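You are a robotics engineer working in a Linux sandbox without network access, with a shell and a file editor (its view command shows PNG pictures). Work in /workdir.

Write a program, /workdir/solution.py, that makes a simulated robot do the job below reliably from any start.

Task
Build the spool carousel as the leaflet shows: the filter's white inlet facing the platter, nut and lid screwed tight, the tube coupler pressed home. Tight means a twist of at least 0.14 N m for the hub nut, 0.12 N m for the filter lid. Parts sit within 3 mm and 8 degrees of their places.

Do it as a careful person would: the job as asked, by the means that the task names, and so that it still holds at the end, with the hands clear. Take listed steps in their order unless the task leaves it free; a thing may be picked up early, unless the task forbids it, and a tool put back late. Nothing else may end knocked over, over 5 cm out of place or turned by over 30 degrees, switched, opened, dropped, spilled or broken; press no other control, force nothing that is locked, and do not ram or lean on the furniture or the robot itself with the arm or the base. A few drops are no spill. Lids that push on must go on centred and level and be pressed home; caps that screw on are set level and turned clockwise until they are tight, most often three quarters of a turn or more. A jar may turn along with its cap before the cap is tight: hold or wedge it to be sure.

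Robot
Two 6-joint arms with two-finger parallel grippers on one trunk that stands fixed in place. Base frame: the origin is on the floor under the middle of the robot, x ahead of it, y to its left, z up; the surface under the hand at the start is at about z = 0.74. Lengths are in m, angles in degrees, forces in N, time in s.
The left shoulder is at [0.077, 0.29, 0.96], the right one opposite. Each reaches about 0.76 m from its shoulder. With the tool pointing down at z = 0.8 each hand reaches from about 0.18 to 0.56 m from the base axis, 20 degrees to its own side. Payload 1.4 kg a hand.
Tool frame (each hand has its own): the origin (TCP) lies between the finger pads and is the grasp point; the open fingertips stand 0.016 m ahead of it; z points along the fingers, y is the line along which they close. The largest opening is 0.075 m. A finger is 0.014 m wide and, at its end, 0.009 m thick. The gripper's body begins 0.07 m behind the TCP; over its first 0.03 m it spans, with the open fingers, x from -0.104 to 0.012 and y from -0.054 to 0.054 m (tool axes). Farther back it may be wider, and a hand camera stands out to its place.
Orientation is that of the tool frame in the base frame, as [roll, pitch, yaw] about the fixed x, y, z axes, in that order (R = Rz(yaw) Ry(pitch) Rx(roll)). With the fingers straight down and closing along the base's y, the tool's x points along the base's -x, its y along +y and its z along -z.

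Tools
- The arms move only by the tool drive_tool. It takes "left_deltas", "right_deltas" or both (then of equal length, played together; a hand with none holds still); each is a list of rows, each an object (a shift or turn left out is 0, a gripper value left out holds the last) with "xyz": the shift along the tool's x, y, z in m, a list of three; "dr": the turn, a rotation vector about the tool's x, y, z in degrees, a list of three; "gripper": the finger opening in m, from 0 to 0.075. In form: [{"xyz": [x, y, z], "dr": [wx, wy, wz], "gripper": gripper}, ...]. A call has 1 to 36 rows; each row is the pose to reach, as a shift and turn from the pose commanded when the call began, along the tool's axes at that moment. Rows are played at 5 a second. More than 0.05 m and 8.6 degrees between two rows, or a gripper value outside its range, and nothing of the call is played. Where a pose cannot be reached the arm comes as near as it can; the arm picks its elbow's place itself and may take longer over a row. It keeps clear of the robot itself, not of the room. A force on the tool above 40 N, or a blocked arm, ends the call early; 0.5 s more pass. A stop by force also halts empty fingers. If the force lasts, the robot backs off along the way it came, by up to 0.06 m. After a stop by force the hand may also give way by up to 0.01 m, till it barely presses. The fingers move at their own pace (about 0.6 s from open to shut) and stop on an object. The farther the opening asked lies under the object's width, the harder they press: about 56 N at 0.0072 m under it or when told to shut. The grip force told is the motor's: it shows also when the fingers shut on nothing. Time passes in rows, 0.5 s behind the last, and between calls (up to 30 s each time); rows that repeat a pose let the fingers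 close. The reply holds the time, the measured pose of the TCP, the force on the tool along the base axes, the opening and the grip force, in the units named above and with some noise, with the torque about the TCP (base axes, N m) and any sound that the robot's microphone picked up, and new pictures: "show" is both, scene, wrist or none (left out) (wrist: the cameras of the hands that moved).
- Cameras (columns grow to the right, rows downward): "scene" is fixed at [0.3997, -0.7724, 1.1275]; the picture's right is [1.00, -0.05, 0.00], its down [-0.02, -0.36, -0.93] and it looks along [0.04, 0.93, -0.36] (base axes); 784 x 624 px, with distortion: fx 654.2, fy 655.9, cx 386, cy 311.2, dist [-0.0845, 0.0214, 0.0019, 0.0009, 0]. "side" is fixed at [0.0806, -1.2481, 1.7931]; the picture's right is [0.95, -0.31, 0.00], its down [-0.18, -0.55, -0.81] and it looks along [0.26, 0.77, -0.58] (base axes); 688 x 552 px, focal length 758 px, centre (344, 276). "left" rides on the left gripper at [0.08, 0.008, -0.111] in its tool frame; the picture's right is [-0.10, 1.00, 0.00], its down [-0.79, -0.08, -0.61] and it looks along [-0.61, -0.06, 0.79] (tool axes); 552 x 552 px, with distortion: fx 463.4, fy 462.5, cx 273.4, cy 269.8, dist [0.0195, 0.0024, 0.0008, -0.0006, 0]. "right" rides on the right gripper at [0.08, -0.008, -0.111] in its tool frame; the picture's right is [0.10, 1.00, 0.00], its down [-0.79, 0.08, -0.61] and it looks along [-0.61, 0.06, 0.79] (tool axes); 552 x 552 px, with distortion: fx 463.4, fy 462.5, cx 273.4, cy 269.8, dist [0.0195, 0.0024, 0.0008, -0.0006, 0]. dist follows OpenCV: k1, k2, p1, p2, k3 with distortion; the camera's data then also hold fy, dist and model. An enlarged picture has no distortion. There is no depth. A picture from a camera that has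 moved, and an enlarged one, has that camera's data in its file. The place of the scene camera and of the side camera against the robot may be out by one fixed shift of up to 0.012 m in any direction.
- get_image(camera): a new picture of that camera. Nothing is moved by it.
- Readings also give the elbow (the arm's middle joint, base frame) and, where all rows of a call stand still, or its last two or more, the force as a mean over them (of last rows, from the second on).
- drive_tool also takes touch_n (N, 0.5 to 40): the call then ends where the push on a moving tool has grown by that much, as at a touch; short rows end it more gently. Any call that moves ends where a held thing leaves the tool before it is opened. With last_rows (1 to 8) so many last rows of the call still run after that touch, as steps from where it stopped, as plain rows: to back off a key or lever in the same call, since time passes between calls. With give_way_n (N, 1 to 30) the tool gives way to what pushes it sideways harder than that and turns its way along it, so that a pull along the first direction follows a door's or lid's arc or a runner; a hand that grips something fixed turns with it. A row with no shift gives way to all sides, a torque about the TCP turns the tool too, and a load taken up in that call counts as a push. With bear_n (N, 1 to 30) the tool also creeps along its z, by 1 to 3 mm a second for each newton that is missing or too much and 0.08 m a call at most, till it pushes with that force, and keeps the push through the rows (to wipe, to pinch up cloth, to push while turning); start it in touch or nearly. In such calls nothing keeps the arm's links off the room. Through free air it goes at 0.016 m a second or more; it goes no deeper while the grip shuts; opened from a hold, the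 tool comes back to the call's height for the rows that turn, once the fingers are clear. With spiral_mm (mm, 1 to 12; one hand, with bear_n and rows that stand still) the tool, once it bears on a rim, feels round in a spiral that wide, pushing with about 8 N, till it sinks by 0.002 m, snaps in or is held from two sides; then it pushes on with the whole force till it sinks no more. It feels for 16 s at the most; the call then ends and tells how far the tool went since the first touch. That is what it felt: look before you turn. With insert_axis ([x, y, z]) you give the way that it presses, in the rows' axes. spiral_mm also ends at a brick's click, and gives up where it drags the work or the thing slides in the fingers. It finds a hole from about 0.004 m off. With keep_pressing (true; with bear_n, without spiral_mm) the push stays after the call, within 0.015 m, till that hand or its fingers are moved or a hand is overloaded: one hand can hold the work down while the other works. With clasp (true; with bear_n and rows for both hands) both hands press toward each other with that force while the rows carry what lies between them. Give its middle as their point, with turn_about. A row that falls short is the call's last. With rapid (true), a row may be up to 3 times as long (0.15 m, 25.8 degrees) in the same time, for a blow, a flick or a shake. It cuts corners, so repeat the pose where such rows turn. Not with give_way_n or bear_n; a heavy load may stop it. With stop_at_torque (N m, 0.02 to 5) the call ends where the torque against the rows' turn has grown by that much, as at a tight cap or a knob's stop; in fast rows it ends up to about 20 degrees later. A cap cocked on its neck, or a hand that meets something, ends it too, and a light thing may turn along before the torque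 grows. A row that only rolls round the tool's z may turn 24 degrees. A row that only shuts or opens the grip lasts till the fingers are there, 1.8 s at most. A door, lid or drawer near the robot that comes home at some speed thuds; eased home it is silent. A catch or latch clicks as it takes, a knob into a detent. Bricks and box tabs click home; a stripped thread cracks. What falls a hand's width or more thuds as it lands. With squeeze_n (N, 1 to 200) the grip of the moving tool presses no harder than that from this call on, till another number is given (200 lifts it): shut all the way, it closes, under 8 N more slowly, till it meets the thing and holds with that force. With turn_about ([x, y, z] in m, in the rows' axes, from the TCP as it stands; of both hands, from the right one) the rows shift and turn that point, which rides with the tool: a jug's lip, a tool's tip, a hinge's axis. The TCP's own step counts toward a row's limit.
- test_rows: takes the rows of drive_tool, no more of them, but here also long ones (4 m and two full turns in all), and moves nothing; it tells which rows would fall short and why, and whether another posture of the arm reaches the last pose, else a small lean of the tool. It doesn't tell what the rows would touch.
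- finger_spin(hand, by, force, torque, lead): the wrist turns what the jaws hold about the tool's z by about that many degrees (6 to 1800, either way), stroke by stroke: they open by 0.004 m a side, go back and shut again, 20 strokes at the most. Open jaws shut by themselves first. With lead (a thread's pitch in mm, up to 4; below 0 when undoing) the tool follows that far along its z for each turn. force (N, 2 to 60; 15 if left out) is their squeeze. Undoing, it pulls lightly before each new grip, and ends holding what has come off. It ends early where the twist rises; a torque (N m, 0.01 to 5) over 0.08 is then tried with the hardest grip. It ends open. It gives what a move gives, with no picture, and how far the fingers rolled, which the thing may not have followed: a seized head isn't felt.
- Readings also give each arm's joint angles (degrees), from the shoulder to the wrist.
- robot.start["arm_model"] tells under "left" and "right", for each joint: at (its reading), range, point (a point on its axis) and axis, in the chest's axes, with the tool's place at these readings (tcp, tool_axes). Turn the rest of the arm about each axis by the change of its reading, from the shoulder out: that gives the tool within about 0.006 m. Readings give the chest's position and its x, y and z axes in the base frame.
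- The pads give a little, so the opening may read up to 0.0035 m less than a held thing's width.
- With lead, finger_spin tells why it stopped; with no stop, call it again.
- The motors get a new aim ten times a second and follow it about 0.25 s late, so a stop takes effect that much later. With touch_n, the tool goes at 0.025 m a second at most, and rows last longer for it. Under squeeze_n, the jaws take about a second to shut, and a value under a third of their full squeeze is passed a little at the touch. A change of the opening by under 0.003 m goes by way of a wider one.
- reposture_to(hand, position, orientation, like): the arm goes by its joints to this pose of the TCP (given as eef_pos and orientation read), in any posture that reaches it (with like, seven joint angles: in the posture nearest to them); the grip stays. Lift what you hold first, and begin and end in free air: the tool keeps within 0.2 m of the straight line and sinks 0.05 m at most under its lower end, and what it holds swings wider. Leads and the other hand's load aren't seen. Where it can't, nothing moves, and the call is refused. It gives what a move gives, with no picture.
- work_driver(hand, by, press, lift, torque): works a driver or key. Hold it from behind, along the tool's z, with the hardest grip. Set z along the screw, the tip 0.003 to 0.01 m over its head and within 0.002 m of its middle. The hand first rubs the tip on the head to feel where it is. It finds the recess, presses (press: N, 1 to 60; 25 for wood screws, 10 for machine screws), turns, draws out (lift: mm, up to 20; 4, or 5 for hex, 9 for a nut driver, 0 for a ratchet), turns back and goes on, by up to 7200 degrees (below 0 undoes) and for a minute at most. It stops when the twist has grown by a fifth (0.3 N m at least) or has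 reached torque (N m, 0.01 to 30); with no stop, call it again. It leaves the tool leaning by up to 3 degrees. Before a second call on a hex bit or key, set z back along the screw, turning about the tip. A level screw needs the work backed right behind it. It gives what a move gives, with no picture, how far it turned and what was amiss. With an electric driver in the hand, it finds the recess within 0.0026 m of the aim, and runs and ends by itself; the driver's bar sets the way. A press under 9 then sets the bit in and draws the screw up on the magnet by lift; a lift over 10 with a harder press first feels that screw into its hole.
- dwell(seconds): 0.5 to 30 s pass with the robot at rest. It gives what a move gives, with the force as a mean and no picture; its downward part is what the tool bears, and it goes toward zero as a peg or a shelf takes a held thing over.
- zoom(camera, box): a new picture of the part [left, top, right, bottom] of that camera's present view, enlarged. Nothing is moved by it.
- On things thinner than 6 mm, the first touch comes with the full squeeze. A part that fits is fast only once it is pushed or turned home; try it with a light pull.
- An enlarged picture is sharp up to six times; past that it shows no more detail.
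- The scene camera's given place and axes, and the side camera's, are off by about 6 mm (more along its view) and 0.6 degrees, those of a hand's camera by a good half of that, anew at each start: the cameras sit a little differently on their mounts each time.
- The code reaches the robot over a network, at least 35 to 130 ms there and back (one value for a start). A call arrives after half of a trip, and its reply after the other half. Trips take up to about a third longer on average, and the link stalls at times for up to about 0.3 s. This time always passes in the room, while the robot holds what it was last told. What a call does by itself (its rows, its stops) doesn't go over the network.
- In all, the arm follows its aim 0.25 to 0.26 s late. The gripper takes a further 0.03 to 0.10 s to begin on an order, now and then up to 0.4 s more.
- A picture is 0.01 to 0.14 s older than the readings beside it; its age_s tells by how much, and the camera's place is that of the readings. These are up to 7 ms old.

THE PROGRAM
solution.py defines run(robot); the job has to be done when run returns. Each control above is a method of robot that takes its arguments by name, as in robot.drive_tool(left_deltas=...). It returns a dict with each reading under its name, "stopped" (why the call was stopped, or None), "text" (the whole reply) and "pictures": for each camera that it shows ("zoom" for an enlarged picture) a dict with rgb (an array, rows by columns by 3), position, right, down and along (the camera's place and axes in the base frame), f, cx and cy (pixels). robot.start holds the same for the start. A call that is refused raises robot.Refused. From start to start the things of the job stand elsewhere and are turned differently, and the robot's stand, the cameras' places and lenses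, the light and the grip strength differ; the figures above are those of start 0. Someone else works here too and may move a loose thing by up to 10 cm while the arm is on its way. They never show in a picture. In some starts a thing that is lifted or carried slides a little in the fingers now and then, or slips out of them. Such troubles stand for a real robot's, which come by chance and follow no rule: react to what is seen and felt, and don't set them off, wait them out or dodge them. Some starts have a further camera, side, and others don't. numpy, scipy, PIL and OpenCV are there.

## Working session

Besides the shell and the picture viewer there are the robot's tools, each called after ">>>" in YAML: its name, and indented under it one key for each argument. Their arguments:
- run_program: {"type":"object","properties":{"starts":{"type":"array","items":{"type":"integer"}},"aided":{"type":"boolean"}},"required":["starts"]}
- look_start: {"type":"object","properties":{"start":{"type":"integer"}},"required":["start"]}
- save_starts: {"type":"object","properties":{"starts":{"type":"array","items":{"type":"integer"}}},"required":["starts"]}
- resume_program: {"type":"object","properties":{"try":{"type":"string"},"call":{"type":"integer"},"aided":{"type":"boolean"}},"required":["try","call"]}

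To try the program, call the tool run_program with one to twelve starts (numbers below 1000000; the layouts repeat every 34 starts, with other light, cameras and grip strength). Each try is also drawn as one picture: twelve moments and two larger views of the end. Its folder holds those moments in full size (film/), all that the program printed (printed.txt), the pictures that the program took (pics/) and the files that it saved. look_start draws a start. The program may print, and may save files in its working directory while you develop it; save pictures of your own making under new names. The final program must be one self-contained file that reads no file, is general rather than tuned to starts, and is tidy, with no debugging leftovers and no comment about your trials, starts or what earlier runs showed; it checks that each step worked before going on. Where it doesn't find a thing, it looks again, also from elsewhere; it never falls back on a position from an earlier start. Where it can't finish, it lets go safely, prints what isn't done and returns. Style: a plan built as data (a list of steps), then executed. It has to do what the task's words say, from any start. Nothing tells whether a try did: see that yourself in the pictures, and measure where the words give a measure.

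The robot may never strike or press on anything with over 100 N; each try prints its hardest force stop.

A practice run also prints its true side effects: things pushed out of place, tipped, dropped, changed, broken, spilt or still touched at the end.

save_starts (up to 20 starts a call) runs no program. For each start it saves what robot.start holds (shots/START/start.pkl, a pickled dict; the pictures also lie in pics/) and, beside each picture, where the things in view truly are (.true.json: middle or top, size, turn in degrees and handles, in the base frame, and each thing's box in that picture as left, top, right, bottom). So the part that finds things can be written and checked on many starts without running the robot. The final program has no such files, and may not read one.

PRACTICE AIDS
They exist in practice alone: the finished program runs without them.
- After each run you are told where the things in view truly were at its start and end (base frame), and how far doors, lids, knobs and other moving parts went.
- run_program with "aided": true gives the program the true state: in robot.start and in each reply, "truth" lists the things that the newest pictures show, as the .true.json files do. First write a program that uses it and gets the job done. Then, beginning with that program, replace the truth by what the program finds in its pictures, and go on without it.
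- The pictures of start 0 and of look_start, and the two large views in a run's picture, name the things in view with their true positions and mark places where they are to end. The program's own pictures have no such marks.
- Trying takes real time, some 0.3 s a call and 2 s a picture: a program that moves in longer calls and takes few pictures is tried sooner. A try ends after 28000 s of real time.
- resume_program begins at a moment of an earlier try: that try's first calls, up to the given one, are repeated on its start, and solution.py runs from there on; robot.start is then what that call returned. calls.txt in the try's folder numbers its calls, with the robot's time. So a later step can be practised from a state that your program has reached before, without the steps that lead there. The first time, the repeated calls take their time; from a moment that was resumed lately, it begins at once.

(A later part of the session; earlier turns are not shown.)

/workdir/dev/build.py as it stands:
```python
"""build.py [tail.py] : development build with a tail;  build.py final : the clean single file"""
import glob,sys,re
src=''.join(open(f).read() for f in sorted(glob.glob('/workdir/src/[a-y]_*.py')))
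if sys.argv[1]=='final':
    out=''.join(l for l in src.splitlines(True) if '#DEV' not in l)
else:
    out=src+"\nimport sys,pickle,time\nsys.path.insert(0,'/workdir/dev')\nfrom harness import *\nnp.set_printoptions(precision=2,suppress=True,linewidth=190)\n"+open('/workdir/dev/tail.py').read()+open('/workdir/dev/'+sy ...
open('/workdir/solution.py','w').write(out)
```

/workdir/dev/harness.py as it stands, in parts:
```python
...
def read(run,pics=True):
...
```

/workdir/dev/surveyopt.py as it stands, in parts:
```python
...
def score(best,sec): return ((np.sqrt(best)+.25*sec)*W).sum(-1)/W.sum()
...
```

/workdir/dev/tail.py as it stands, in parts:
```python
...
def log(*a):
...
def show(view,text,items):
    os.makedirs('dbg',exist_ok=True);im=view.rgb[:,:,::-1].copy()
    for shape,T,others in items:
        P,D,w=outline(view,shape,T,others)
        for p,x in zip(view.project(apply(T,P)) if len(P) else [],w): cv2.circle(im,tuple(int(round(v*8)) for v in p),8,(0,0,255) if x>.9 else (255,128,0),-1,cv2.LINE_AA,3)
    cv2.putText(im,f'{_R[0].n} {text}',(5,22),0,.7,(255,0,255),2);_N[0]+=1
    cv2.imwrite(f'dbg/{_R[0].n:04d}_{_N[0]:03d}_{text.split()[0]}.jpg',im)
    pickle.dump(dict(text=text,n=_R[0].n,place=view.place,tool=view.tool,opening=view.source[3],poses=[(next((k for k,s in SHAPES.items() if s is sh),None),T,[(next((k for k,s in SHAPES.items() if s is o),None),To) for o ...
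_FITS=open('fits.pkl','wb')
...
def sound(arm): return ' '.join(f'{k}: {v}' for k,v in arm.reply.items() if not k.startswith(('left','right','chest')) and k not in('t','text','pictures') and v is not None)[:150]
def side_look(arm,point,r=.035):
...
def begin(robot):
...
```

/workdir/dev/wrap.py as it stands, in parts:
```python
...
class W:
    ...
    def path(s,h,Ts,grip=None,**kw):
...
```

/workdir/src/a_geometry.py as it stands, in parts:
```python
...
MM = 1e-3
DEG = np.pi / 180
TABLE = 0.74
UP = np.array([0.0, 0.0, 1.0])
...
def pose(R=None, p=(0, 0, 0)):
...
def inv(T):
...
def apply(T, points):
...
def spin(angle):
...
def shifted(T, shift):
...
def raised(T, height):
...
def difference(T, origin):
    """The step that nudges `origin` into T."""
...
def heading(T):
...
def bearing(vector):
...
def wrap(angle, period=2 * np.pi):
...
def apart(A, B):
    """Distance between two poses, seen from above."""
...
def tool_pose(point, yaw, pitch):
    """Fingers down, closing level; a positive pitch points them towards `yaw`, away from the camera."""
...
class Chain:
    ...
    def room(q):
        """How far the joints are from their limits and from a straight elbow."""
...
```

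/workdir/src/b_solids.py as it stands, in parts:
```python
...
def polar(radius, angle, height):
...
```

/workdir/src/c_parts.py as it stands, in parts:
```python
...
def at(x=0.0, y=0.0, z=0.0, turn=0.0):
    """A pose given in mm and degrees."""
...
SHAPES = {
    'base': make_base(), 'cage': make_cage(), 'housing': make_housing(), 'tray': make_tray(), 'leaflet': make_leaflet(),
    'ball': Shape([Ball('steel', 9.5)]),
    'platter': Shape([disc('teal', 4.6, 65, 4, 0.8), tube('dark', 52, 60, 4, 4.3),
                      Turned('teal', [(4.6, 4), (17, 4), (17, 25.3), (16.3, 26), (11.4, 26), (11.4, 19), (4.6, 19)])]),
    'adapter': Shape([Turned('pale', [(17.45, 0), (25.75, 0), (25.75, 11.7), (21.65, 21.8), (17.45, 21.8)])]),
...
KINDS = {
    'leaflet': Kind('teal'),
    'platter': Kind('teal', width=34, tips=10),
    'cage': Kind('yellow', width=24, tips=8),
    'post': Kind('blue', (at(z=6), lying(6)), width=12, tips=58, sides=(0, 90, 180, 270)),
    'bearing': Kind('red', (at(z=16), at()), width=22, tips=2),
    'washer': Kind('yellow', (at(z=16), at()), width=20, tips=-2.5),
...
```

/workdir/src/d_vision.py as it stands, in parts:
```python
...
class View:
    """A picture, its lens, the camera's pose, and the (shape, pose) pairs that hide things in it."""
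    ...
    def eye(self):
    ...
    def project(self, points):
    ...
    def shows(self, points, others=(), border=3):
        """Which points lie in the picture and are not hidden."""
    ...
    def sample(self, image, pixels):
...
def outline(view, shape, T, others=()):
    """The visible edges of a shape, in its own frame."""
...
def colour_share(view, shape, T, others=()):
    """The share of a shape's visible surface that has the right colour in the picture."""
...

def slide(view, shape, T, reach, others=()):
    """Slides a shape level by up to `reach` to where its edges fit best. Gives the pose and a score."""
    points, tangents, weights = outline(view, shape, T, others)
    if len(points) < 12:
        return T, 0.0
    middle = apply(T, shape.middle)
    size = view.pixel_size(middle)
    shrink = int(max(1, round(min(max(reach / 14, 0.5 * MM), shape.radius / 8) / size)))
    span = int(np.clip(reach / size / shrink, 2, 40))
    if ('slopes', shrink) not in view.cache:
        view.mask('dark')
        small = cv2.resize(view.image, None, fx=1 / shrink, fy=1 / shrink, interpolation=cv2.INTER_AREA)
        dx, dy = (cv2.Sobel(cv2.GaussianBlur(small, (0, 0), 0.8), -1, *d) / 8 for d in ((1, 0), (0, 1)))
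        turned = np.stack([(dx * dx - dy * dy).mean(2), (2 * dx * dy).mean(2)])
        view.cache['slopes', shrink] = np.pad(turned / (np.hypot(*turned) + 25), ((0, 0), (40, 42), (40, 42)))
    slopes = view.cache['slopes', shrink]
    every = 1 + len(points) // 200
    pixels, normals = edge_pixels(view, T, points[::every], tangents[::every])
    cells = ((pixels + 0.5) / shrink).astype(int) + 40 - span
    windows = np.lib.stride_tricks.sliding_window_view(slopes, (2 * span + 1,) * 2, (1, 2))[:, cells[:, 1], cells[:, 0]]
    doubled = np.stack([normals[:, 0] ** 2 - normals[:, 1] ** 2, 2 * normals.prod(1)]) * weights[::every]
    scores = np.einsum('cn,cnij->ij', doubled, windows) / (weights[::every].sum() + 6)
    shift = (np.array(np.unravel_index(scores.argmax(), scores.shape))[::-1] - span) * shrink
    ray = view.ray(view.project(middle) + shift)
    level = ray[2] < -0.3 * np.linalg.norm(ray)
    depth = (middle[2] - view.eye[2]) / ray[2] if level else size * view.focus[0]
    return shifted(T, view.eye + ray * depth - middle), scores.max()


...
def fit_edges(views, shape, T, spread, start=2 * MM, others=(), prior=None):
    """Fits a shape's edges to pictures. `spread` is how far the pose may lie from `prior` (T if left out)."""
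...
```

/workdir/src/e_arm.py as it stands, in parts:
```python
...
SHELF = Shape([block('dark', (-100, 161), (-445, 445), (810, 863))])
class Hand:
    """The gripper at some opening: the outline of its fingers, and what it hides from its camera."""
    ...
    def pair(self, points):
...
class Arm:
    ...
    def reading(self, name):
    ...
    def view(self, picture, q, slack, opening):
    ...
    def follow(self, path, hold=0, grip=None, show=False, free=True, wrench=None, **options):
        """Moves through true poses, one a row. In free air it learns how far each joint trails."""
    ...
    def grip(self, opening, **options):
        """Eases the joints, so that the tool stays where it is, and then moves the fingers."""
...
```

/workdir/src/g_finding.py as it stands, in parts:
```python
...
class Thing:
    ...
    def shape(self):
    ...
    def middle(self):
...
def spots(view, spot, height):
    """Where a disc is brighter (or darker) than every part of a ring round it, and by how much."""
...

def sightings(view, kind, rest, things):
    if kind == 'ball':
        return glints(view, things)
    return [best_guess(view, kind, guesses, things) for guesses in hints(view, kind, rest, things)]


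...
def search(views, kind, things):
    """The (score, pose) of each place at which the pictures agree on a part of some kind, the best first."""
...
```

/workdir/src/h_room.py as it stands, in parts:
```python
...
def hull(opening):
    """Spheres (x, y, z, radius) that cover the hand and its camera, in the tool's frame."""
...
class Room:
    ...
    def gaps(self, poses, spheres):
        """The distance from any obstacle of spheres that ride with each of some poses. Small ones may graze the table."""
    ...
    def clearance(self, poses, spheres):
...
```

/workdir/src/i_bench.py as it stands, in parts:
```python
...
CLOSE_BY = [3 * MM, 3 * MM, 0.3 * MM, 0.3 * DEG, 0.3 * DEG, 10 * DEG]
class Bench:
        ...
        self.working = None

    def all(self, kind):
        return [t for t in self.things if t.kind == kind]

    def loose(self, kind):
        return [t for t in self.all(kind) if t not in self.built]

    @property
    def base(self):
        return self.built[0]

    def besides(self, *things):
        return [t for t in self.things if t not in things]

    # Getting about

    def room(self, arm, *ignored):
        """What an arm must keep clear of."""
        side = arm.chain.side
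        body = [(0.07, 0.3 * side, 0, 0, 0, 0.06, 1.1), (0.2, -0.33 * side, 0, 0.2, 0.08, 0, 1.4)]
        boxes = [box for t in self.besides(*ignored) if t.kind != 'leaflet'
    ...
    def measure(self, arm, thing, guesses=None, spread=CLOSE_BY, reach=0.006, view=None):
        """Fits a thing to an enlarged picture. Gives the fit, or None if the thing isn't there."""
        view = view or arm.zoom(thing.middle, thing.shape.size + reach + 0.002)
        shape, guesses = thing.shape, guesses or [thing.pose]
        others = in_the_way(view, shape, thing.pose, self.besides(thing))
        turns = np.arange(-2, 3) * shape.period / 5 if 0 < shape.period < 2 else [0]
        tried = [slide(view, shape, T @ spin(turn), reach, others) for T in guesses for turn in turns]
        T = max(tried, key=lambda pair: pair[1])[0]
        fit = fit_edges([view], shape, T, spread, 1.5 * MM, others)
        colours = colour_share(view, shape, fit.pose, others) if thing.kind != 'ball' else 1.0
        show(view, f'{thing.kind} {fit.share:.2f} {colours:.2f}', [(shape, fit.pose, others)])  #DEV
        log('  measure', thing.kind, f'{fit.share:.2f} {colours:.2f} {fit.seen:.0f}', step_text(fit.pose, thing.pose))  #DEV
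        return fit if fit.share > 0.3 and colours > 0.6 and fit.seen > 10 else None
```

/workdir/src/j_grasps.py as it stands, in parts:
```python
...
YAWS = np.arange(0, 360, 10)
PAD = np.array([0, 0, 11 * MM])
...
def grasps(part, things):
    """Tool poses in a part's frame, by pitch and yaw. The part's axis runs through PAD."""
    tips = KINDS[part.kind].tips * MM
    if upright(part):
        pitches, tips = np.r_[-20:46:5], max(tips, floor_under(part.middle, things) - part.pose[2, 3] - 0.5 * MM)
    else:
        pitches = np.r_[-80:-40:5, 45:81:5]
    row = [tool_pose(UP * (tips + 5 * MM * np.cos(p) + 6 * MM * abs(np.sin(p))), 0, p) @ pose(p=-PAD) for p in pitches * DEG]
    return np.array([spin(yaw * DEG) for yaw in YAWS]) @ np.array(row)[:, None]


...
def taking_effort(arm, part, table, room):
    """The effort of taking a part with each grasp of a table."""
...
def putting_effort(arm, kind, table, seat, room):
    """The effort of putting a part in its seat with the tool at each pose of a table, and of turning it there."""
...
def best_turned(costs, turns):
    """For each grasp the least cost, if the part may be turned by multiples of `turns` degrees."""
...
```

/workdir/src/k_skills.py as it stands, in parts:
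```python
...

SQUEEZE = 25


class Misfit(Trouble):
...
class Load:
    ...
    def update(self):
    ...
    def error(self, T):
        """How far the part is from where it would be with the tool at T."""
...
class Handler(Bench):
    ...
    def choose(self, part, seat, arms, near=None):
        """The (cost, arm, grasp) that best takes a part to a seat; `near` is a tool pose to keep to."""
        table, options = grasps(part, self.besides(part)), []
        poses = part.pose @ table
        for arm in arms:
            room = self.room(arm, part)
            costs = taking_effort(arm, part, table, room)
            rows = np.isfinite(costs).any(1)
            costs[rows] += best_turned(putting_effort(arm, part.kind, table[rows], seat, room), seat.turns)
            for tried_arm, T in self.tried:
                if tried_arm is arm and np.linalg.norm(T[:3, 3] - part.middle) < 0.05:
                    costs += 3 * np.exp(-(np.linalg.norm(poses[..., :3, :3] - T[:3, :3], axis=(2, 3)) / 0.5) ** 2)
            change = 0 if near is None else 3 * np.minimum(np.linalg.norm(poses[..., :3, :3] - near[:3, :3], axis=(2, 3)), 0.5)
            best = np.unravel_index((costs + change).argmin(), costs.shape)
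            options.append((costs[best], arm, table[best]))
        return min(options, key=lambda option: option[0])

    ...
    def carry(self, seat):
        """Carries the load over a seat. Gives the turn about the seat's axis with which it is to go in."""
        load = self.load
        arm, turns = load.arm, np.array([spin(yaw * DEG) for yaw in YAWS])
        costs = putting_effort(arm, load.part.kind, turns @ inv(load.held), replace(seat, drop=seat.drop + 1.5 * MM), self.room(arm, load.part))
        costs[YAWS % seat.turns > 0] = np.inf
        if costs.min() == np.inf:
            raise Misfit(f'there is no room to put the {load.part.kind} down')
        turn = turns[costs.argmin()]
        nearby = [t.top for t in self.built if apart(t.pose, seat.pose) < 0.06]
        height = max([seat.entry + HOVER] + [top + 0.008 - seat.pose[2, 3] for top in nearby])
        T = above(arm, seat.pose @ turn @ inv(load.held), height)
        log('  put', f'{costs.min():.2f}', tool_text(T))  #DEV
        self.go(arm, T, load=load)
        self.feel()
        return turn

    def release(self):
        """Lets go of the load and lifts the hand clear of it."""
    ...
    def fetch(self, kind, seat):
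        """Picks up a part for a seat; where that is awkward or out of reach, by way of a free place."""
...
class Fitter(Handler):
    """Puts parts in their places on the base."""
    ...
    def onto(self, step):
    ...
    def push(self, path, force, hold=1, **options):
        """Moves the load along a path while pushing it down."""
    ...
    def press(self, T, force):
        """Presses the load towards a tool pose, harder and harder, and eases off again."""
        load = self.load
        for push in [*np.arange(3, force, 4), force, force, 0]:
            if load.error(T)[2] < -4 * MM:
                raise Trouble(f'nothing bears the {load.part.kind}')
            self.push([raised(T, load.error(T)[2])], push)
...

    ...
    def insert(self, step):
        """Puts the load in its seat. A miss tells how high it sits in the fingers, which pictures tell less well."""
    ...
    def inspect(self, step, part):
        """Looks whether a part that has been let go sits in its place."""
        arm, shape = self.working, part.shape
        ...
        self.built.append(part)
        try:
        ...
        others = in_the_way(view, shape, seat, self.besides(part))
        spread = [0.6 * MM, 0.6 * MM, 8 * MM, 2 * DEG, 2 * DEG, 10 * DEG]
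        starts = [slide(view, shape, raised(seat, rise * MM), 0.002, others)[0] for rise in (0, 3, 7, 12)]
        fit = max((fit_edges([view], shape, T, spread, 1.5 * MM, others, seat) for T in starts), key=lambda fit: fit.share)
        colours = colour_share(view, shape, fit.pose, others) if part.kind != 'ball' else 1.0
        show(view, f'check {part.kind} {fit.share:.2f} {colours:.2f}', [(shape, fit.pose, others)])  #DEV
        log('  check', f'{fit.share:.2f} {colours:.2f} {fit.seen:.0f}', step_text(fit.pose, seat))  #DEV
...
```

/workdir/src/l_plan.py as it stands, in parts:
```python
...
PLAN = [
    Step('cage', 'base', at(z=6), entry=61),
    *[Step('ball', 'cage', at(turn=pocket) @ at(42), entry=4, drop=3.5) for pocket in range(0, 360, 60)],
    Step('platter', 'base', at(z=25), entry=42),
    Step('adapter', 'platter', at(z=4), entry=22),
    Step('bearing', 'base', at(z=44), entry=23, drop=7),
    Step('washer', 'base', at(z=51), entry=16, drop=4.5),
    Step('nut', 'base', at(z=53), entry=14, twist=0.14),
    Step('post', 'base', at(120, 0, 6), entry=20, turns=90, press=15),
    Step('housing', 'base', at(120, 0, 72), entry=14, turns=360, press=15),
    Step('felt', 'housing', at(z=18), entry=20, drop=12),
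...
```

```bash
cd /workdir && python3 - <<'E'
def sub(f,a,b):
    t=open(f).read();assert t.count(a)==1,(f,a);open(f,'w').write(t.replace(a,b))
sub('src/k_skills.py',"if load.error(T)[2] < -4 * MM:","if load.error(T)[2] < -4 * MM - force * GIVE:")
sub('src/k_skills.py',"SQUEEZE = 25\n","SQUEEZE = 25\nGIVE = 0.25 * MM\n")
E
cat > dev/t4.py <<'E'
SIDE=True;RETRY=False
def exp(self,step,T):
    load=self.load;arm=load.arm;part=load.part;onto=self.onto(step)
    seat=T@load.held;P=lambda a,z: raised(seat,z)@spin(a*DEG)@inv(load.held)
    def state(tag,a):
        ang=heading(inv(seat)@arm.pose@load.held)/DEG
        tr=[(t['name'],t['foot_top_z'],t['yaw']) for t in arm.reply.get('truth',[]) if any(k in t['name'] for k in('nut','lid','base'))] if isinstance(arm.reply.get('truth'),list) else ''
        log(tag,'cmd %.0f lag %.1f'%(a,wrap(a-ang,360)),load.error(T)/MM,'F',arm.reading('wrist_force'),'M',arm.reading('torque'),'J6lag %.2f'%((arm.command-arm.q)[5]/DEG),'w %.1f'%(arm.width/MM),sound(arm) if not tr else tr)
    z=lambda:load.error(T)[2]
    for f in(3,6): self.push([P(0,z())],f);state('push',0)
    side_look(arm,part.middle)
    A=np.arange(-300,301,10);room=self.room(arm,part);poses=np.array([P(a,0) for a in A])
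    ok=(arm.room(poses)>6*DEG)&(room.clearance(poses,hull(arm.width+.008))>1*MM);i=j=30
    while i>0 and ok[i-1]:i-=1
    while j<60 and ok[j+1]:j+=1
    lo,hi=A[i],A[j];log('range',lo,hi,arm.q/DEG);a=0;total=0
    for stroke in range(STROKES):
        while a-30>=lo:
            self.push([P(a-7.5*k,z()) for k in range(1,5)],4,show=True);a-=30;total+=30;state(f'turn {total}',a)
            if abs(wrap(a-heading(inv(seat)@arm.pose@load.held)/DEG,360))>LAG: break
        side_look(arm,part.middle)
        if a-30>=lo: break
        zz=z();arm.grip(arm.width+.008);b=a+int((hi-a)/36)*36
        arm.follow([P(x,zz+MM) for x in np.linspace(a,b,int((b-a)/8)+2)],hold=1);a=b;state('back',a);arm.grip(0,squeeze_n=25);state('shut',a)
    self.push([P(heading(inv(seat)@arm.pose@load.held)/DEG,z())],0);state('ease',a)
    return True
Fitter.screw=exp;STROKES=10;LAG=2.5
def run(robot):
    bench,first=begin(robot)
    try:
        step=PLAN[first];bench.fetch(step.kind,bench.seat(step));part=bench.load.part;bench.insert(step);bench.release();bench.inspect(step,part)
    except Exception: log(traceback.format_exc());print(traceback.format_exc()[-300:])
E
python3 dev/build.py t4.py; grep CHECKPOINT runs/020_start10/log.txt | tail -4;grep CHECKPOINT runs/020_start21/log.txt | tail -4
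```

```text
[284] CHECKPOINT step 10 t 533.1 real 733
[316] CHECKPOINT step 11 t 577.8 real 795
[317] CHECKPOINT step 12 t 579.0 real 796
[344] CHECKPOINT step 13 t 617.4 real 859
[304] CHECKPOINT step 10 t 541.2 real 732
[326] CHECKPOINT step 11 t 574.5 real 775
[327] CHECKPOINT step 12 t 575.6 real 776
[356] CHECKPOINT step 13 t 619.0 real 838
```

>>> resume_program:
  try: "020_start10"
  call: 316

```text
start 10: the program crashed; ended at 575 s after 0 calls; force stops 0; side effects: none; picture: runs/021_start10/film.png
truly, at the start (base frame, m): carousel base middle [0.315, 0.081, 0.773], turned -90.0 degrees; ball cage middle [0.297, 0.373, 0.749], turned 137.0 degrees; steel ball middle [0.564, 0.096, 0.749], turned -91.0 degrees; steel ball middle [0.207, 0.123, 0.749], turned 139.0 degrees; steel ball middle [0.317, -0.084, 0.749], turned -128.0 degrees; steel ball middle [0.533, -0.12, 0.749], turned 139.0 degrees; steel ball middle [0.365, -0.254, 0.749], turned 76.0 degrees; steel ball middle [0.37, 0.219, 0.749], turned 126.0 degrees; spool platter middle [0.462, 0.341, 0.753], turned -90.0 degrees; ball bearing middle [0.516, 0.205, 0.759], turned -90.0 degrees; hub adapter middle [0.317, -0.166, 0.751], turned -6.0 degrees; brass washer middle [0.516, 0.15, 0.757], turned -90.0 degrees; filter post middle [0.516, 0.09, 0.786], turned -90.0 degrees; filter housing middle [0.234, -0.168, 0.759], turned -175.0 degrees; felt wiper middle [0.379, -0.202, 0.749], turned 112.0 degrees; hub nut middle [0.242, -0.102, 0.746], turned -27.0 degrees
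truly, at the end (base frame, m): carousel base middle [0.315, 0.081, 0.773], turned -90.0 degrees; ball cage middle [0.315, 0.115, 0.755], turned 80.0 degrees; steel ball middle [0.308, 0.073, 0.755], turned 127.0 degrees; steel ball middle [0.323, 0.156, 0.755], turned 129.0 degrees; steel ball middle [0.354, 0.129, 0.755], turned -140.0 degrees; steel ball middle [0.275, 0.101, 0.755], turned -133.0 degrees; steel ball middle [0.283, 0.142, 0.755], turned 154.0 degrees; steel ball middle [0.347, 0.088, 0.755], turned 108.0 degrees; spool platter middle [0.316, 0.114, 0.778], turned -126.0 degrees; ball bearing middle [0.329, 0.105, 0.794], turned -136.0 degrees; hub adapter middle [0.315, 0.114, 0.78], turned 21.0 degrees; brass washer middle [0.315, 0.115, 0.796], turned -162.0 degrees; filter post middle [0.516, 0.09, 0.786], turned -90.0 degrees; filter housing middle [0.234, -0.168, 0.759], turned -175.0 degrees; felt wiper middle [0.379, -0.202, 0.749], turned 112.0 degrees; hub nut middle [0.242, -0.102, 0.746], turned -27.0 degrees
Traceback (most recent call last):
  File "solution.py", line 2183, in run
    bench,first=begin(robot)
                ~~~~~^^^^^^^
  File "solution.py", line 2153, in begin
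    bench,i,r.scene,r.n=_U(open(f,'rb')).load();return bench,i
                           ~~~~^^^^^^^^
FileNotFoundError: [Errno 2] No such file or directory: '/workdir/state/574.70_0.3145_0.2829.pkl'
```

```bash
cd /workdir && export OMP_NUM_THREADS=1 && cat >> dev/lib.py <<'E'
def shots(run,match):
    """(entry, view) for the debug pictures of a run whose text matches"""
    f=open(f'/workdir/runs/{run}/fits.pkl','rb');E=[]
    while True:
        try:E.append(pickle.load(f))
        except EOFError:break
    E=[e for e in E if re.search(match,e['text'])];want={e['n'] for e in E}|{e['n']-1 for e in E};pics={};n=-1
    for nm,kw,r in read(run,False):
        if isinstance(r,dict):
            n+=1
            if n in want: pics[n]=r['pictures']
    for e in E:
        wide=e['text'].startswith('base')
        c=[p for k in(e['n'],e['n']-1) for nm,p in pics.get(k,{}).items() if (nm!='zoom')==wide]
        if not c: continue
        p=dict(c[0],rgb=cv2.imdecode(c[0]['rgb'],1))
        v=View(p,e['place'],[(Hand(e['opening']),e['tool']),(SHELF,np.eye(4))],e.get('white',(.85,.87,.78)));v.tool=e['tool'];v.source=(p,None,None,e['opening'])
        k,T,ot=e['poses'][0];e.update(kind=k,T=T,others=[(SHAPES[a],b) for a,b in ot]);yield e,v
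E
sed -i "s/opening=view.source\[3\],/opening=view.source[3],white=np.median(view.rgb[::9,::9]\/(view.balanced[::9,::9]+1e-3),(0,1)),/" dev/tail.py
python3 - <<'E'
def sub(f,a,b):
    t=open(f).read();assert t.count(a)==1,(f,a);open(f,'w').write(t.replace(a,b))
sub('src/d_vision.py','''def slide(view, shape, T, reach, others=()):
    """Slides a shape level by up to `reach` to where its edges fit best. Gives the pose and a score."""
    points, tangents, weights = outline(view, shape, T, others)
    if len(points) < 12:
        return T, 0.0
''','''def slides(view, shape, T, reach, others=(), count=1):
    """Slides a shape level by up to `reach`. Gives the (pose, score) of the places where its edges fit best."""
    points, tangents, weights = outline(view, shape, T, others)
    if len(points) < 12:
        return [(T, 0.0)]
''')
sub('src/d_vision.py','''    shift = (np.array(np.unravel_index(scores.argmax(), scores.shape))[::-1] - span) * shrink
    ray = view.ray(view.project(middle) + shift)
    level = ray[2] < -0.3 * np.linalg.norm(ray)
    depth = (middle[2] - view.eye[2]) / ray[2] if level else size * view.focus[0]
    return shifted(T, view.eye + ray * depth - middle), scores.max()
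''','''    peaks, found = np.argwhere(scores == cv2.dilate(scores, np.ones((3, 3), np.uint8))), []
    for row, column in peaks[np.argsort(-scores[tuple(peaks.T)])[:count]]:
        ray = view.ray(view.project(middle) + (np.array([column, row]) - span) * shrink)
        level = ray[2] < -0.3 * np.linalg.norm(ray)
        depth = (middle[2] - view.eye[2]) / ray[2] if level else size * view.focus[0]
        found.append((shifted(T, view.eye + ray * depth - middle), scores[row, column]))
    return found


def slide(view, shape, T, reach, others=()):
    return slides(view, shape, T, reach, others)[0]
''')
E
cat > dev/an11.py <<'E'
from lib import *
sh=SHAPES['ball']
for run in sys.argv[1:]:
  out=[]
  for e,v in shots(run,'^ball'):
    T=shifted(e['T'],[.002,-.002,0]);t=time.time()
    c=slides(v,sh,T,.01,e['others'],10);F=[fit_edges([v],sh,T,CLOSE_BY,1.5*MM,e['others']) for T,s in c];s=np.array([f.share for f in F]);k=int((s>s.max()-.05).argmax())
    out.append('%d:%.2f(%.2f)'%(k,s[k],c[k][1]/c[0][1]))
  print(run,' '.join(out))
E
cd dev; python3 an11.py 020_start0 020_start3 020_start7 020_start10 020_start14 020_start21
```

```text
020_start0 0:0.95(1.00) 0:1.00(1.00) 0:0.96(1.00) 0:1.00(1.00) 2:0.94(0.98) 0:0.95(1.00) 0:0.24(1.00) 0:0.25(1.00) 1:0.87(0.96) 1:0.89(0.88) 3:0.89(0.92) 2:0.91(0.81) 1:0.89(0.93) 2:0.89(0.88) 2:0.28(0.87)
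020_start3 0:0.73(1.00) 0:0.76(1.00) 0:0.90(1.00) 0:0.99(1.00) 0:1.00(1.00) 0:1.00(1.00) 0:0.91(1.00) 0:0.96(1.00) 0:0.95(1.00) 0:0.99(1.00) 1:0.69(0.91) 2:0.95(0.88)
020_start7 1:0.88(0.96) 0:0.99(1.00) 0:1.00(1.00) 0:0.97(1.00) 0:0.83(1.00) 0:0.89(1.00) 0:1.00(1.00) 0:1.00(1.00) 0:1.00(1.00) 0:1.00(1.00) 0:0.92(1.00) 0:0.92(1.00)
020_start10 0:0.99(1.00) 0:0.90(1.00) 0:0.97(1.00) 0:0.95(1.00) 3:0.77(0.84) 3:1.00(0.87) 0:0.93(1.00) 3:0.85(0.89) 0:0.99(1.00) 0:0.98(1.00) 1:1.00(0.97) 0:1.00(1.00)
020_start14 4:0.56(0.95) 0:0.97(1.00) 0:0.99(1.00) 5:0.99(0.84) 0:1.00(1.00) 0:1.00(1.00) 0:1.00(1.00) 0:1.00(1.00) 0:1.00(1.00) 1:0.90(1.00) 1:1.00(0.82)
020_start21 0:0.96(1.00) 0:0.97(1.00) 0:0.96(1.00) 1:0.98(0.98) 3:0.97(0.92) 0:0.96(1.00) 1:1.00(0.99) 0:0.97(1.00) 0:1.00(1.00) 0:0.98(1.00) 1:0.93(0.98) 0:0.98(1.00) 0:1.00(1.00)
```

```bash
cd /workdir && export OMP_NUM_THREADS=1 && cat > dev/an11.py <<'E'
from lib import *
import inspect
src=open('/workdir/src/d_vision.py').read();src=src[src.index('def slides'):src.index('def slide(')]
sh=SHAPES['ball'];D=[]
for run in sys.argv[1:]:
  for e,v in shots(run,'^ball'):
    F=[fit_edges([v],sh,T,CLOSE_BY,1.5*MM,e['others']) for T,s in slides(v,sh,e['T'],.006,e['others'],6)]+[fit_edges([v],sh,shifted(e['T'],[x,y,0]),CLOSE_BY,1.5*MM,e['others']) for x in(-.002,0,.002) for y in(-.002,0,.002) if e['text']<'ball 0.6']
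    f=max(F,key=lambda f:f.share);D.append((e,v,f))
print(np.sort([f.share for _,_,f in D])[:8])
for K,res,blur in((25,14,.8),(8,14,.8),(3,14,.8),(8,25,.6),(3,25,.6),(1.5,25,.6),(3,40,.6)):
    exec(src.replace('+ 25)',f'+ {K})').replace('reach / 14, 0.5 * MM',f'reach / {res}, 0.3 * MM').replace('0.8), -1',f'{blur}), -1'));rank=[];marg=[]
    for e,v,f in D:
        v.cache={};c=slides(v,sh,shifted(f.pose,[.003,-.002,0]),.01,e['others'],10);g=[np.linalg.norm(T[:3,3]-f.pose[:3,3])<.0012 for T,_ in c]
        rank.append(g.index(True) if any(g) else 10);marg.append(max([s for (_,s),k in zip(c,g) if k]+[0])/max(s for (_,s),k in zip(c,g) if not k))
    print(K,res,np.bincount(rank,minlength=11),np.percentile(marg,[0,5,20,50]))
E
cd dev; python3 an11.py 020_start0 020_start3 020_start7 020_start10 020_start14 020_start21
```

```text
[0.69 0.74 0.76 0.79 0.83 0.85 0.87 0.87]
25 14 [49 12  6  1  0  0  0  0  0  0  7] [0.   0.   0.93 1.06]
8 14 [51 11  6  0  0  0  0  0  0  0  7] [0.   0.   0.96 1.04]
3 14 [51 12  4  1  0  0  0  0  0  0  7] [0.   0.   0.98 1.05]
8 25 [74  1  0  0  0  0  0  0  0  0  0] [0.93 1.02 1.11 1.17]
3 25 [74  0  1  0  0  0  0  0  0  0  0] [0.99 1.03 1.08 1.11]
1.5 25 [73  2  0  0  0  0  0  0  0  0  0] [0.99 1.02 1.05 1.09]
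3 40 [72  1  0  1  0  0  1  0  0  0  0] [0.87 1.04 1.11 1.17]
```

```bash
cd /workdir && export OMP_NUM_THREADS=1 && python3 - <<'E'
def sub(f,a,b):
    t=open(f).read();assert t.count(a)==1,(f,a);open(f,'w').write(t.replace(a,b))
sub('src/d_vision.py','''    shrink = int(max(1, round(min(max(reach / 14, 0.5 * MM), shape.radius / 8) / size)))
''','''    cell, blur, faint = (max(reach / 25, 0.3 * MM), 0.6, 8) if view.enlarged else (max(reach / 14, 0.5 * MM), 0.8, 25)
    shrink = int(max(1, round(min(cell, shape.radius / 8) / size)))
''')
sub('src/d_vision.py',"(0, 0), 0.8), -1","(0, 0), blur), -1")
sub('src/d_vision.py',"(np.hypot(*turned) + 25)","(np.hypot(*turned) + faint)")
sub('src/d_vision.py','''    @property
    def eye(self):''','''    @property
    def enlarged(self):
        return self.focus[0] > 1.2 * self.size[0]

    @property
    def eye(self):''')
sub('src/i_bench.py','''        tried = [slide(view, shape, T @ spin(turn), reach, others) for T in guesses for turn in turns]
        T = max(tried, key=lambda pair: pair[1])[0]
        fit = fit_edges([view], shape, T, spread, 1.5 * MM, others)
''','''        tried = [pair for T in guesses for turn in turns for pair in slides(view, shape, T @ spin(turn), reach, others, 3)]
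        fit = best_fit(view, shape, tried, spread, others)
''')
open('src/d_vision.py','a').write('''

def best_fit(view, shape, tried, spread, others=(), prior=None):
    """Fits a shape from the most promising of some (pose, score) pairs."""
    fits = []
    for T, _ in sorted(tried, key=lambda pair: -pair[1])[:4]:
        fits.append(fit_edges([view], shape, T, spread, 1.5 * MM, others, prior))
        if fits[-1].share > 0.8:
            break
    return max(fits, key=lambda fit: fit.share)
''')
E
cat > dev/an12.py <<'E'
from lib import *
for run in sys.argv[1:]:
  C=[e['n'] for e,v in shots(run,'^check ball')]
  for e,v in shots(run,'^base'):
    if e['n']+1 not in C: continue
    cage=next(T for s,T in e['others'] if s is SHAPES['cage']);balls=[T for s,T in e['others'] if s is SHAPES['ball']]
    things=[Thing('base',e['T']),Thing('cage',cage)];out=[]
    S=spots(v,KINDS['ball'].cue,TABLE+.019)
    for k in range(6):
        T=cage@at(turn=60*k)@at(42);has=any(apart(T,b)<.006 for b in balls);vis=v.shows(apply(T,polar(.005,np.arange(8),.014))).mean()
        c=max([s for p,s in S if np.linalg.norm((p-T[:3,3])[:2])<.007]+[0])
        out.append(('B' if has else '-')+('%3.0f'%c if vis>.9 else ' ..'))
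    print(run[9:],e['n'],' | '.join(out))
E
cd dev; python3 an12.py 020_start0 020_start3 020_start7 020_start10 020_start14 020_start21
```

```text
0 85 B 27 | -  0 | - .. | -  0 | -  0 | -  0
0 107 B 48 | B 80 | - .. | -  0 | -  0 | -  0
0 130 B 77 | B 76 | B 81 | -  0 | - .. | - ..
3 79 B 55 | -  0 | - .. | - .. | -  0 | -  0
3 103 B 87 | B 72 | -  0 | - .. | -  0 | -  0
3 128 B 76 | B .. | B 88 | - 19 | - .. | -  0
3 151 B .. | B .. | B 70 | B 73 | -  0 | - ..
3 175 B 39 | B .. | B .. | B 41 | B 24 | -  0
3 204 B 22 | B 55 | B .. | B .. | B 70 | B 53
7 80 B 43 | -  0 | -  0 | -  0 | - .. | -  0
7 104 B 62 | B 40 | -  0 | - .. | - .. | -  0
7 129 B 41 | B 59 | B 63 | -  0 | - .. | - ..
7 154 B 49 | B 59 | B .. | B 73 | - 20 | - ..
7 177 B 35 | B 31 | B .. | B  0 | B  0 | - ..
7 201 B .. | B 12 | B 30 | B 39 | B 46 | B  0
10 86 B 39 | - 25 | - .. | - .. | - .. | -  0
10 111 B 74 | B 25 | - 20 | - .. | -  0 | -  0
10 133 B 72 | B 58 | B 74 | - 22 | - .. | -  0
10 160 B 78 | B 84 | B 32 | B 87 | -  0 | - ..
10 184 B .. | B 52 | B .. | B .. | B 86 | -  0
10 211 B  0 | B 16 | B 41 | B .. | B 56 | B 34
14 83 B 53 | -  0 | - .. | - .. | - .. | -  0
14 113 B 54 | B 43 | -  0 | - .. | -  0 | -  0
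14 140 B 27 | B 64 | B 54 | - .. | -  0 | -  0
14 165 B .. | B .. | B 68 | B 78 | -  0 | - ..
14 191 B .. | B 83 | B 53 | B .. | B 76 | -  0
21 83 B 18 | - 16 | - .. | - .. | -  0 | -  0
21 107 B 79 | B 63 | - 12 | - .. | - .. | -  0
21 138 B .. | B 87 | B 91 | -  0 | -  0 | - ..
21 164 B .. | B 85 | B 79 | B 93 | - 17 | - ..
21 188 B 41 | B .. | B .. | B  0 | B 17 | -  0
21 211 B  0 | B 20 | B 75 | B .. | B 82 | B 39
```

```bash
cd /workdir && export OMP_NUM_THREADS=1 && cat >> src/g_finding.py <<'E'
E
cat > dev/an12.py <<'E'
from lib import *
def mottle(view,T,others=()):
    c=apply(T,SHAPES['ball'].middle);R=view.place[:3,:3]
    ring=lambda r,d: c+(polar(r,np.arange(24)*15*DEG+d,0.)@R.T)
    pts=np.array([polar(r*MM,np.arange(24)*15*DEG,0.)@R.T+c for r in(3,4,5,6,7)])
    px=view.project(pts);a=view.sample(view.image,px);d=np.linalg.norm(a[1:]-a[:-1],axis=-1)/3**.5
    return np.percentile(d,40),view.shows(pts.reshape(-1,3),others).mean()
P,N=[],[]
for run in sys.argv[1:]:
  C=[e['n'] for e,v in shots(run,'^check ball')]
  for e,v in shots(run,'^base'):
    if e['n']+1 not in C: continue
    cage=next(T for s,T in e['others'] if s is SHAPES['cage']);balls=[T for s,T in e['others'] if s is SHAPES['ball']]
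    for k in range(6):
        T=cage@at(turn=60*k)@at(42);has=any(apart(T,b)<.006 for b in balls);m,vis=mottle(v,T,[(SHAPES['base'],e['T'])])
        if vis>.9: (P if has else N).append(m)
print(np.sort(P)[:30].round(1),len(P));print(np.sort(N)[-20:].round(1),len(N))
E
cd dev; python3 an12.py 020_start0 020_start3 020_start7 020_start10 020_start14 020_start21
```

```text
[ 6.5  7.8  8.3  8.4  9.2  9.5 10.  10.2 11.1 11.4 11.7 11.9 12.7 12.9 13.3 13.3 14.2 14.3 14.7 14.9 15.  15.  15.3 15.5 15.7 16.2 16.3 17.5 17.9 17.9] 78
[ 7.7  7.8  7.8  7.8  8.1  8.2  8.3  8.4  8.5  9.4  9.5  9.8 10.  10.1 10.1 10.5 11.3 11.6 11.8 12.6] 53
```

```bash
cd /workdir && export OMP_NUM_THREADS=1 && python3 - <<'E'
s=open('dev/an12.py').read()
a=s.index('def mottle');b=s.index('P,N=')
s=s[:a]+'''def mottle(view,T,others=()):
    c=apply(T,SHAPES['ball'].middle);R=view.place[:3,:3]
    pts=polar(np.sqrt(np.arange(150)/150)*6*MM,np.arange(150)*2.4,0.)@R.T+c
    around=view.sample(view.image,view.project(pts[:,None]+polar(.5*MM,np.arange(6)*60*DEG,0.)@R.T))
    d=around.std(1).mean(1)
    return np.percentile(d,[15,25,40]),view.shows(pts,others).mean()
'''+s[b:s.index('print(np.sort(P')]+"\nfor k in range(3): print(np.sort(np.array(P)[:,k])[:8].round(1),np.sort(np.array(N)[:,k])[-8:].round(1))\n"
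open('dev/an12.py','w').write(s)
E
cd dev; python3 an12.py 020_start0 020_start3 020_start7 020_start10 020_start14 020_start21
```

```text
[1.8 1.8 1.9 2.1 2.2 2.2 2.3 2.3] [1.9 2.  2.3 2.5 2.5 2.7 3.5 3.7]
[2.6 3.1 3.2 3.4 3.5 3.6 3.8 3.8] [3.  3.  3.  3.1 3.2 3.4 4.2 4.3]
[4.7 4.9 5.  5.9 6.4 6.7 7.  7.1] [4.5 4.6 4.6 4.7 4.9 5.6 5.7 5.8]
```

```bash
cd /workdir && export OMP_NUM_THREADS=1 && cat > dev/an12.py <<'E'
from lib import *
def mottle(view,c):
    R=view.place[:3,:3]
    pts=polar(np.sqrt(np.arange(150)/150)*6*MM,np.arange(150)*2.4,0.)@R.T+c
    around=view.sample(view.image,view.project(pts[:,None]+polar(.25*MM,np.arange(6)*60*DEG,0.)@R.T))
    d=around.std(1).mean(1);return np.percentile(d,[25,50]),pts
P,N=[],[]
for run in sys.argv[1:]:
  for e,v in shots(run,'^check ball|^held ball'):
    if e['text'].startswith('check'): P.append(mottle(v,apply(e['T'],[0,0,.0095]))[0])
    else:
        cage=next(T for s,T in e['others'] if s is SHAPES['cage']);T=min((cage@at(turn=60*k)@at(42) for k in range(6)),key=lambda T:apart(T,e['T']))
        m,pts=mottle(v,apply(T,[0,0,.0095]))
        if v.shows(pts,[(SHAPES['ball'],e['T'])]).mean()>.9: N.append(m)
print(len(P),len(N))
for k in range(2): print(np.sort(np.array(P)[:,k])[:8].round(1),np.sort(np.array(N)[:,k])[-8:].round(1))
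E
cd dev; python3 an12.py 020_start0 020_start3 020_start7 020_start10 020_start14 020_start21
```

```text
32 29
[2.8 3.2 3.3 3.4 3.6 3.7 3.7 4.3] [0.6 0.6 0.6 0.7 0.8 0.9 0.9 1.1]
[6.8 7.  7.3 7.7 7.7 8.3 9.6 9.7] [1.5 1.6 1.7 1.8 1.9 2.3 2.4 3.3]
```

```bash
cd /workdir && export OMP_NUM_THREADS=1 && python3 - <<'E'
def sub(f,a,b):
    t=open(f).read();assert t.count(a)==1,(f,a);open(f,'w').write(t.replace(a,b))
sub('src/j_grasps.py','''    row = [tool_pose(UP * (tips + 5 * MM * np.cos(p) + 6 * MM * abs(np.sin(p))), 0, p) @ pose(p=-PAD) for p in pitches * DEG]
''','''    heights = tips + 5 * MM * np.cos(pitches * DEG) + 6 * MM * abs(np.sin(pitches * DEG))
    if part.kind == 'ball':
        heights[:] = part.shape.radius
    row = [tool_pose(UP * height, 0, pitch * DEG) @ pose(p=-PAD) for height, pitch in zip(heights, pitches)]
''')
sub('src/k_skills.py','''            costs[rows] += best_turned(putting_effort(arm, part.kind, table[rows], seat, room), seat.turns)
''','''            if part.kind == 'ball':
                costs += putting_effort(arm, part.kind, table, seat, room).min()
            else:
                costs[rows] += best_turned(putting_effort(arm, part.kind, table[rows], seat, room), seat.turns)
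''')
sub('src/k_skills.py','''        arm, turns = load.arm, np.array([spin(yaw * DEG) for yaw in YAWS])
''','''        arm, turns = load.arm, np.array([spin(yaw * DEG) for yaw in YAWS])
        if load.part.kind == 'ball':
            table, middle = grasps(Thing('ball', seat.pose), []), load.part.shape.middle
            R = table[:, 0][putting_effort(arm, 'ball', table, seat, self.room(arm, load.part)).min(1).argmin()][:3, :3].T
            load.held = load.expected = pose(R, apply(load.held, middle) - R @ middle)
''')
sub('src/k_skills.py','''        colours = colour_share(view, shape, fit.pose, others) if part.kind != 'ball' else 1.0
''','''        colours = likeness(view, part.kind, fit.pose, others)
''')
sub('src/k_skills.py','''        spread = [0.6 * MM, 0.6 * MM, 8 * MM, 2 * DEG, 2 * DEG, 10 * DEG]
        starts = [slide(view, shape, raised(seat, rise * MM), 0.002, others)[0] for rise in (0, 3, 7, 12)]
''','''        rises = (0,) if part.kind == 'ball' else (0, 3, 7, 12)
        spread = [0.6 * MM, 0.6 * MM, (max(rises) + 0.1) * MM, 2 * DEG, 2 * DEG, 10 * DEG]
        starts = [slide(view, shape, raised(seat, rise * MM), 0.002, others)[0] for rise in rises]
''')
sub('src/i_bench.py',"colour_share(view, shape, fit.pose, others) if thing.kind != 'ball' else 1.0","likeness(view, thing.kind, fit.pose, others)")
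sub('src/g_finding.py','''def sightings(view, kind, rest, things):''','''def likeness(view, kind, T, others):
    """How much a part's surface looks as it should in an enlarged picture, from 0 to 1. A ball's is mottled."""
    if kind != 'ball':
        return colour_share(view, SHAPES[kind], T, others)
    count, facing = np.arange(150), view.place[:3, :3].T
    points = polar(np.sqrt(count / 150) * 6 * MM, count * 2.4, 0.0)[:, None] + polar(0.25 * MM, np.arange(6) * 60 * DEG, 0.0)
    patches = view.sample(view.image, view.project(apply(T, SHAPES[kind].middle) + points @ facing))
    return min(np.median(patches.std(1).mean(1)) / 6.5, 1)


def sightings(view, kind, rest, things):''')
sub('src/c_parts.py',"width=22, tips=2)","width=22, tips=3.2)")
sub('src/l_plan.py',"entry=23, drop=7)","entry=23, drop=5)")
sub('src/l_plan.py',"entry=4, drop=3.5)","entry=4, drop=4)")
sub('src/l_plan.py',"turns=90, press=15","turns=90, press=10")
sub('src/l_plan.py',"turns=360, press=15","turns=360, press=10")
E
cat >> dev/lib.py <<'E'
def log(*a): print(*a)
def show(*a): pass
def side_look(*a): pass
def step_text(T,T0,axes=None):
    d=difference(T,T0);d=d if axes is None else axes.T@d
    return '(%.1f %.1f %.1f | %.1f %.1f %.1f)'%(*d[:3]/MM,*d[3:]/DEG)
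def tool_text(T): return 'at %.0f %.0f %.0f yaw %.0f pitch %.0f'%(*T[:3,3]/MM,bearing(T[:3,1])/DEG-90,-np.arctan2(T[2,0],-T[2,2])/DEG)
class _U(pickle.Unpickler):
    def persistent_load(s,k): return None if k=='robot' else globals()[k]
def state(run,step):
    """the bench as it was at a checkpoint"""
    t=[float(re.search(r' t ([\d.]+)',l).group(1)) for l in open(f'/workdir/runs/{run}/log.txt') if f'CHECKPOINT step {step} ' in l][0]
    F=sorted(glob.glob('/workdir/state/%.2f_*'%t),key=lambda f:abs(os.path.getmtime(f)-os.path.getmtime(f'/workdir/runs/{run}/log.txt')))
    if len(F)>1:
        keys={'%.2f_%.4f_%.4f'%(r['t'],r['left_eef_pos'][0],r['right_eef_pos'][0]) for nm,kw,r in read(run,False) if nm=='dwell'};F=[f for f in F if os.path.basename(f)[:-4] in keys]
    return _U(open(F[0],'rb')).load()[0]
E
cat > dev/an13.py <<'E'
from lib import *
b=state('020_start14',6);part=b.loose('ball')[0];print(part.pose[:3,3],[(t.kind,t.pose[:3,3]) for t in b.things if apart(t.pose,part.pose)<.15])
for arm in b.arms:
    table=grasps(part,b.besides(part));c=taking_effort(arm,part,table,b.room(arm,part));print(arm.name,c.min(),np.isfinite(c).sum())
    P=part.pose@table;r=np.minimum(arm.room(P),arm.room(pose(p=UP*.025)@P))/DEG
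    room=b.room(arm,part);sp=hull(.03)
    for i,j in np.argwhere(r>0):
        g=room.gaps(P[i,j],sp)[0];k=g.argmin();print(tool_text(P[i,j]),'room %.0f gap %.0f'%(r[i,j],g[k]/MM),sp[k]/MM)
E
cd dev; python3 an13.py | head -70
```

```text
[0.62 0.06 0.74] [('post', array([0.58, 0.09, 0.75])), ('bearing', array([0.56, 0.2 , 0.76])), ('washer', array([0.56, 0.14, 0.76])), ('tray', array([0.54, 0.08, 0.74])), ('ball', array([0.62, 0.06, 0.74]))]
left inf 0
at 617 64 759 yaw 0 pitch 30 room 7 gap -16 [  0.  21. -76.  15.]
at 619 68 759 yaw -50 pitch 30 room 1 gap -16 [  0. -21. -76.  15.]
at 618 67 759 yaw -40 pitch 30 room 10 gap -11 [  0. -21. -76.  15.]
at 618 66 759 yaw -30 pitch 30 room 14 gap -12 [  0.   0. -76.  15.]
at 617 66 759 yaw -20 pitch 30 room 15 gap -14 [  0.   0. -76.  15.]
at 617 65 759 yaw -10 pitch 30 room 13 gap -13 [  0.  21. -76.  15.]
at 616 64 759 yaw 0 pitch 35 room 26 gap -18 [  0.  21. -76.  15.]
at 616 63 759 yaw 10 pitch 35 room 19 gap -12 [  0.  21. -76.  15.]
at 617 62 759 yaw 20 pitch 35 room 4 gap -11 [  0.  38. -58.   8.]
at 619 69 759 yaw -60 pitch 35 room 13 gap -10 [  0. -21. -76.  15.]
at 618 69 759 yaw -50 pitch 35 room 23 gap -18 [  0. -21. -76.  15.]
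at 618 68 759 yaw -40 pitch 35 room 28 gap -16 [  0. -21. -76.  15.]
at 617 67 759 yaw -30 pitch 35 room 31 gap -17 [  0.   0. -76.  15.]
at 617 66 759 yaw -20 pitch 35 room 31 gap -17 [  0.   0. -76.  15.]
at 616 65 759 yaw -10 pitch 35 room 30 gap -13 [  0.  21. -76.  15.]
at 615 64 758 yaw 0 pitch 40 room 38 gap -12 [  0.  21. -76.  15.]
at 616 63 758 yaw 10 pitch 40 room 31 gap -10 [-23.  21. -76.  15.]
at 616 61 758 yaw 20 pitch 40 room 21 gap -12 [-12.  38. -58.   8.]
at 620 70 758 yaw -70 pitch 40 room 13 gap -13 [-12. -38. -58.   8.]
at 619 70 758 yaw -60 pitch 40 room 27 gap -9 [  0. -32. -48.   8.]
at 618 69 758 yaw -50 pitch 40 room 35 gap -13 [  0. -21. -76.  15.]
at 617 68 758 yaw -40 pitch 40 room 40 gap -12 [  0. -21. -76.  15.]
at 616 67 758 yaw -30 pitch 40 room 42 gap -15 [  0.   0. -76.  15.]
at 616 66 758 yaw -20 pitch 40 room 43 gap -16 [  0.   0. -76.  15.]
at 616 65 758 yaw -10 pitch 40 room 41 gap -12 [  0.  21. -76.  15.]
at 615 64 757 yaw 0 pitch 45 room 47 gap -14 [-23.  21. -76.  15.]
at 615 62 757 yaw 10 pitch 45 room 41 gap -12 [-23.  21. -76.  15.]
at 615 61 757 yaw 20 pitch 45 room 31 gap -11 [-23.  42. -76.  15.]
at 616 60 757 yaw 30 pitch 45 room 14 gap -10 [-24.  38. -58.   8.]
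at 620 71 757 yaw -70 pitch 45 room 24 gap -13 [-23. -42. -76.  15.]
at 619 70 757 yaw -60 pitch 45 room 37 gap -13 [-23. -21. -76.  15.]
at 617 70 757 yaw -50 pitch 45 room 44 gap -14 [-23. -21. -76.  15.]
at 617 69 757 yaw -40 pitch 45 room 49 gap -12 [-23. -21. -76.  15.]
at 616 68 757 yaw -30 pitch 45 room 51 gap -13 [-23.   0. -76.  15.]
at 615 66 757 yaw -20 pitch 45 room 52 gap -14 [-23.   0. -76.  15.]
at 615 65 757 yaw -10 pitch 45 room 50 gap -13 [-23.  21. -76.  15.]
right inf 0
at 615 61 757 yaw 20 pitch 45 room 9 gap -11 [-23.  42. -76.  15.]
at 616 60 757 yaw 30 pitch 45 room 13 gap -10 [-24.  38. -58.   8.]
at 617 59 757 yaw 40 pitch 45 room 12 gap -7 [-36.  38. -58.   8.]
at 617 58 757 yaw 50 pitch 45 room 4 gap -1 [-48.  38. -58.   8.]
```

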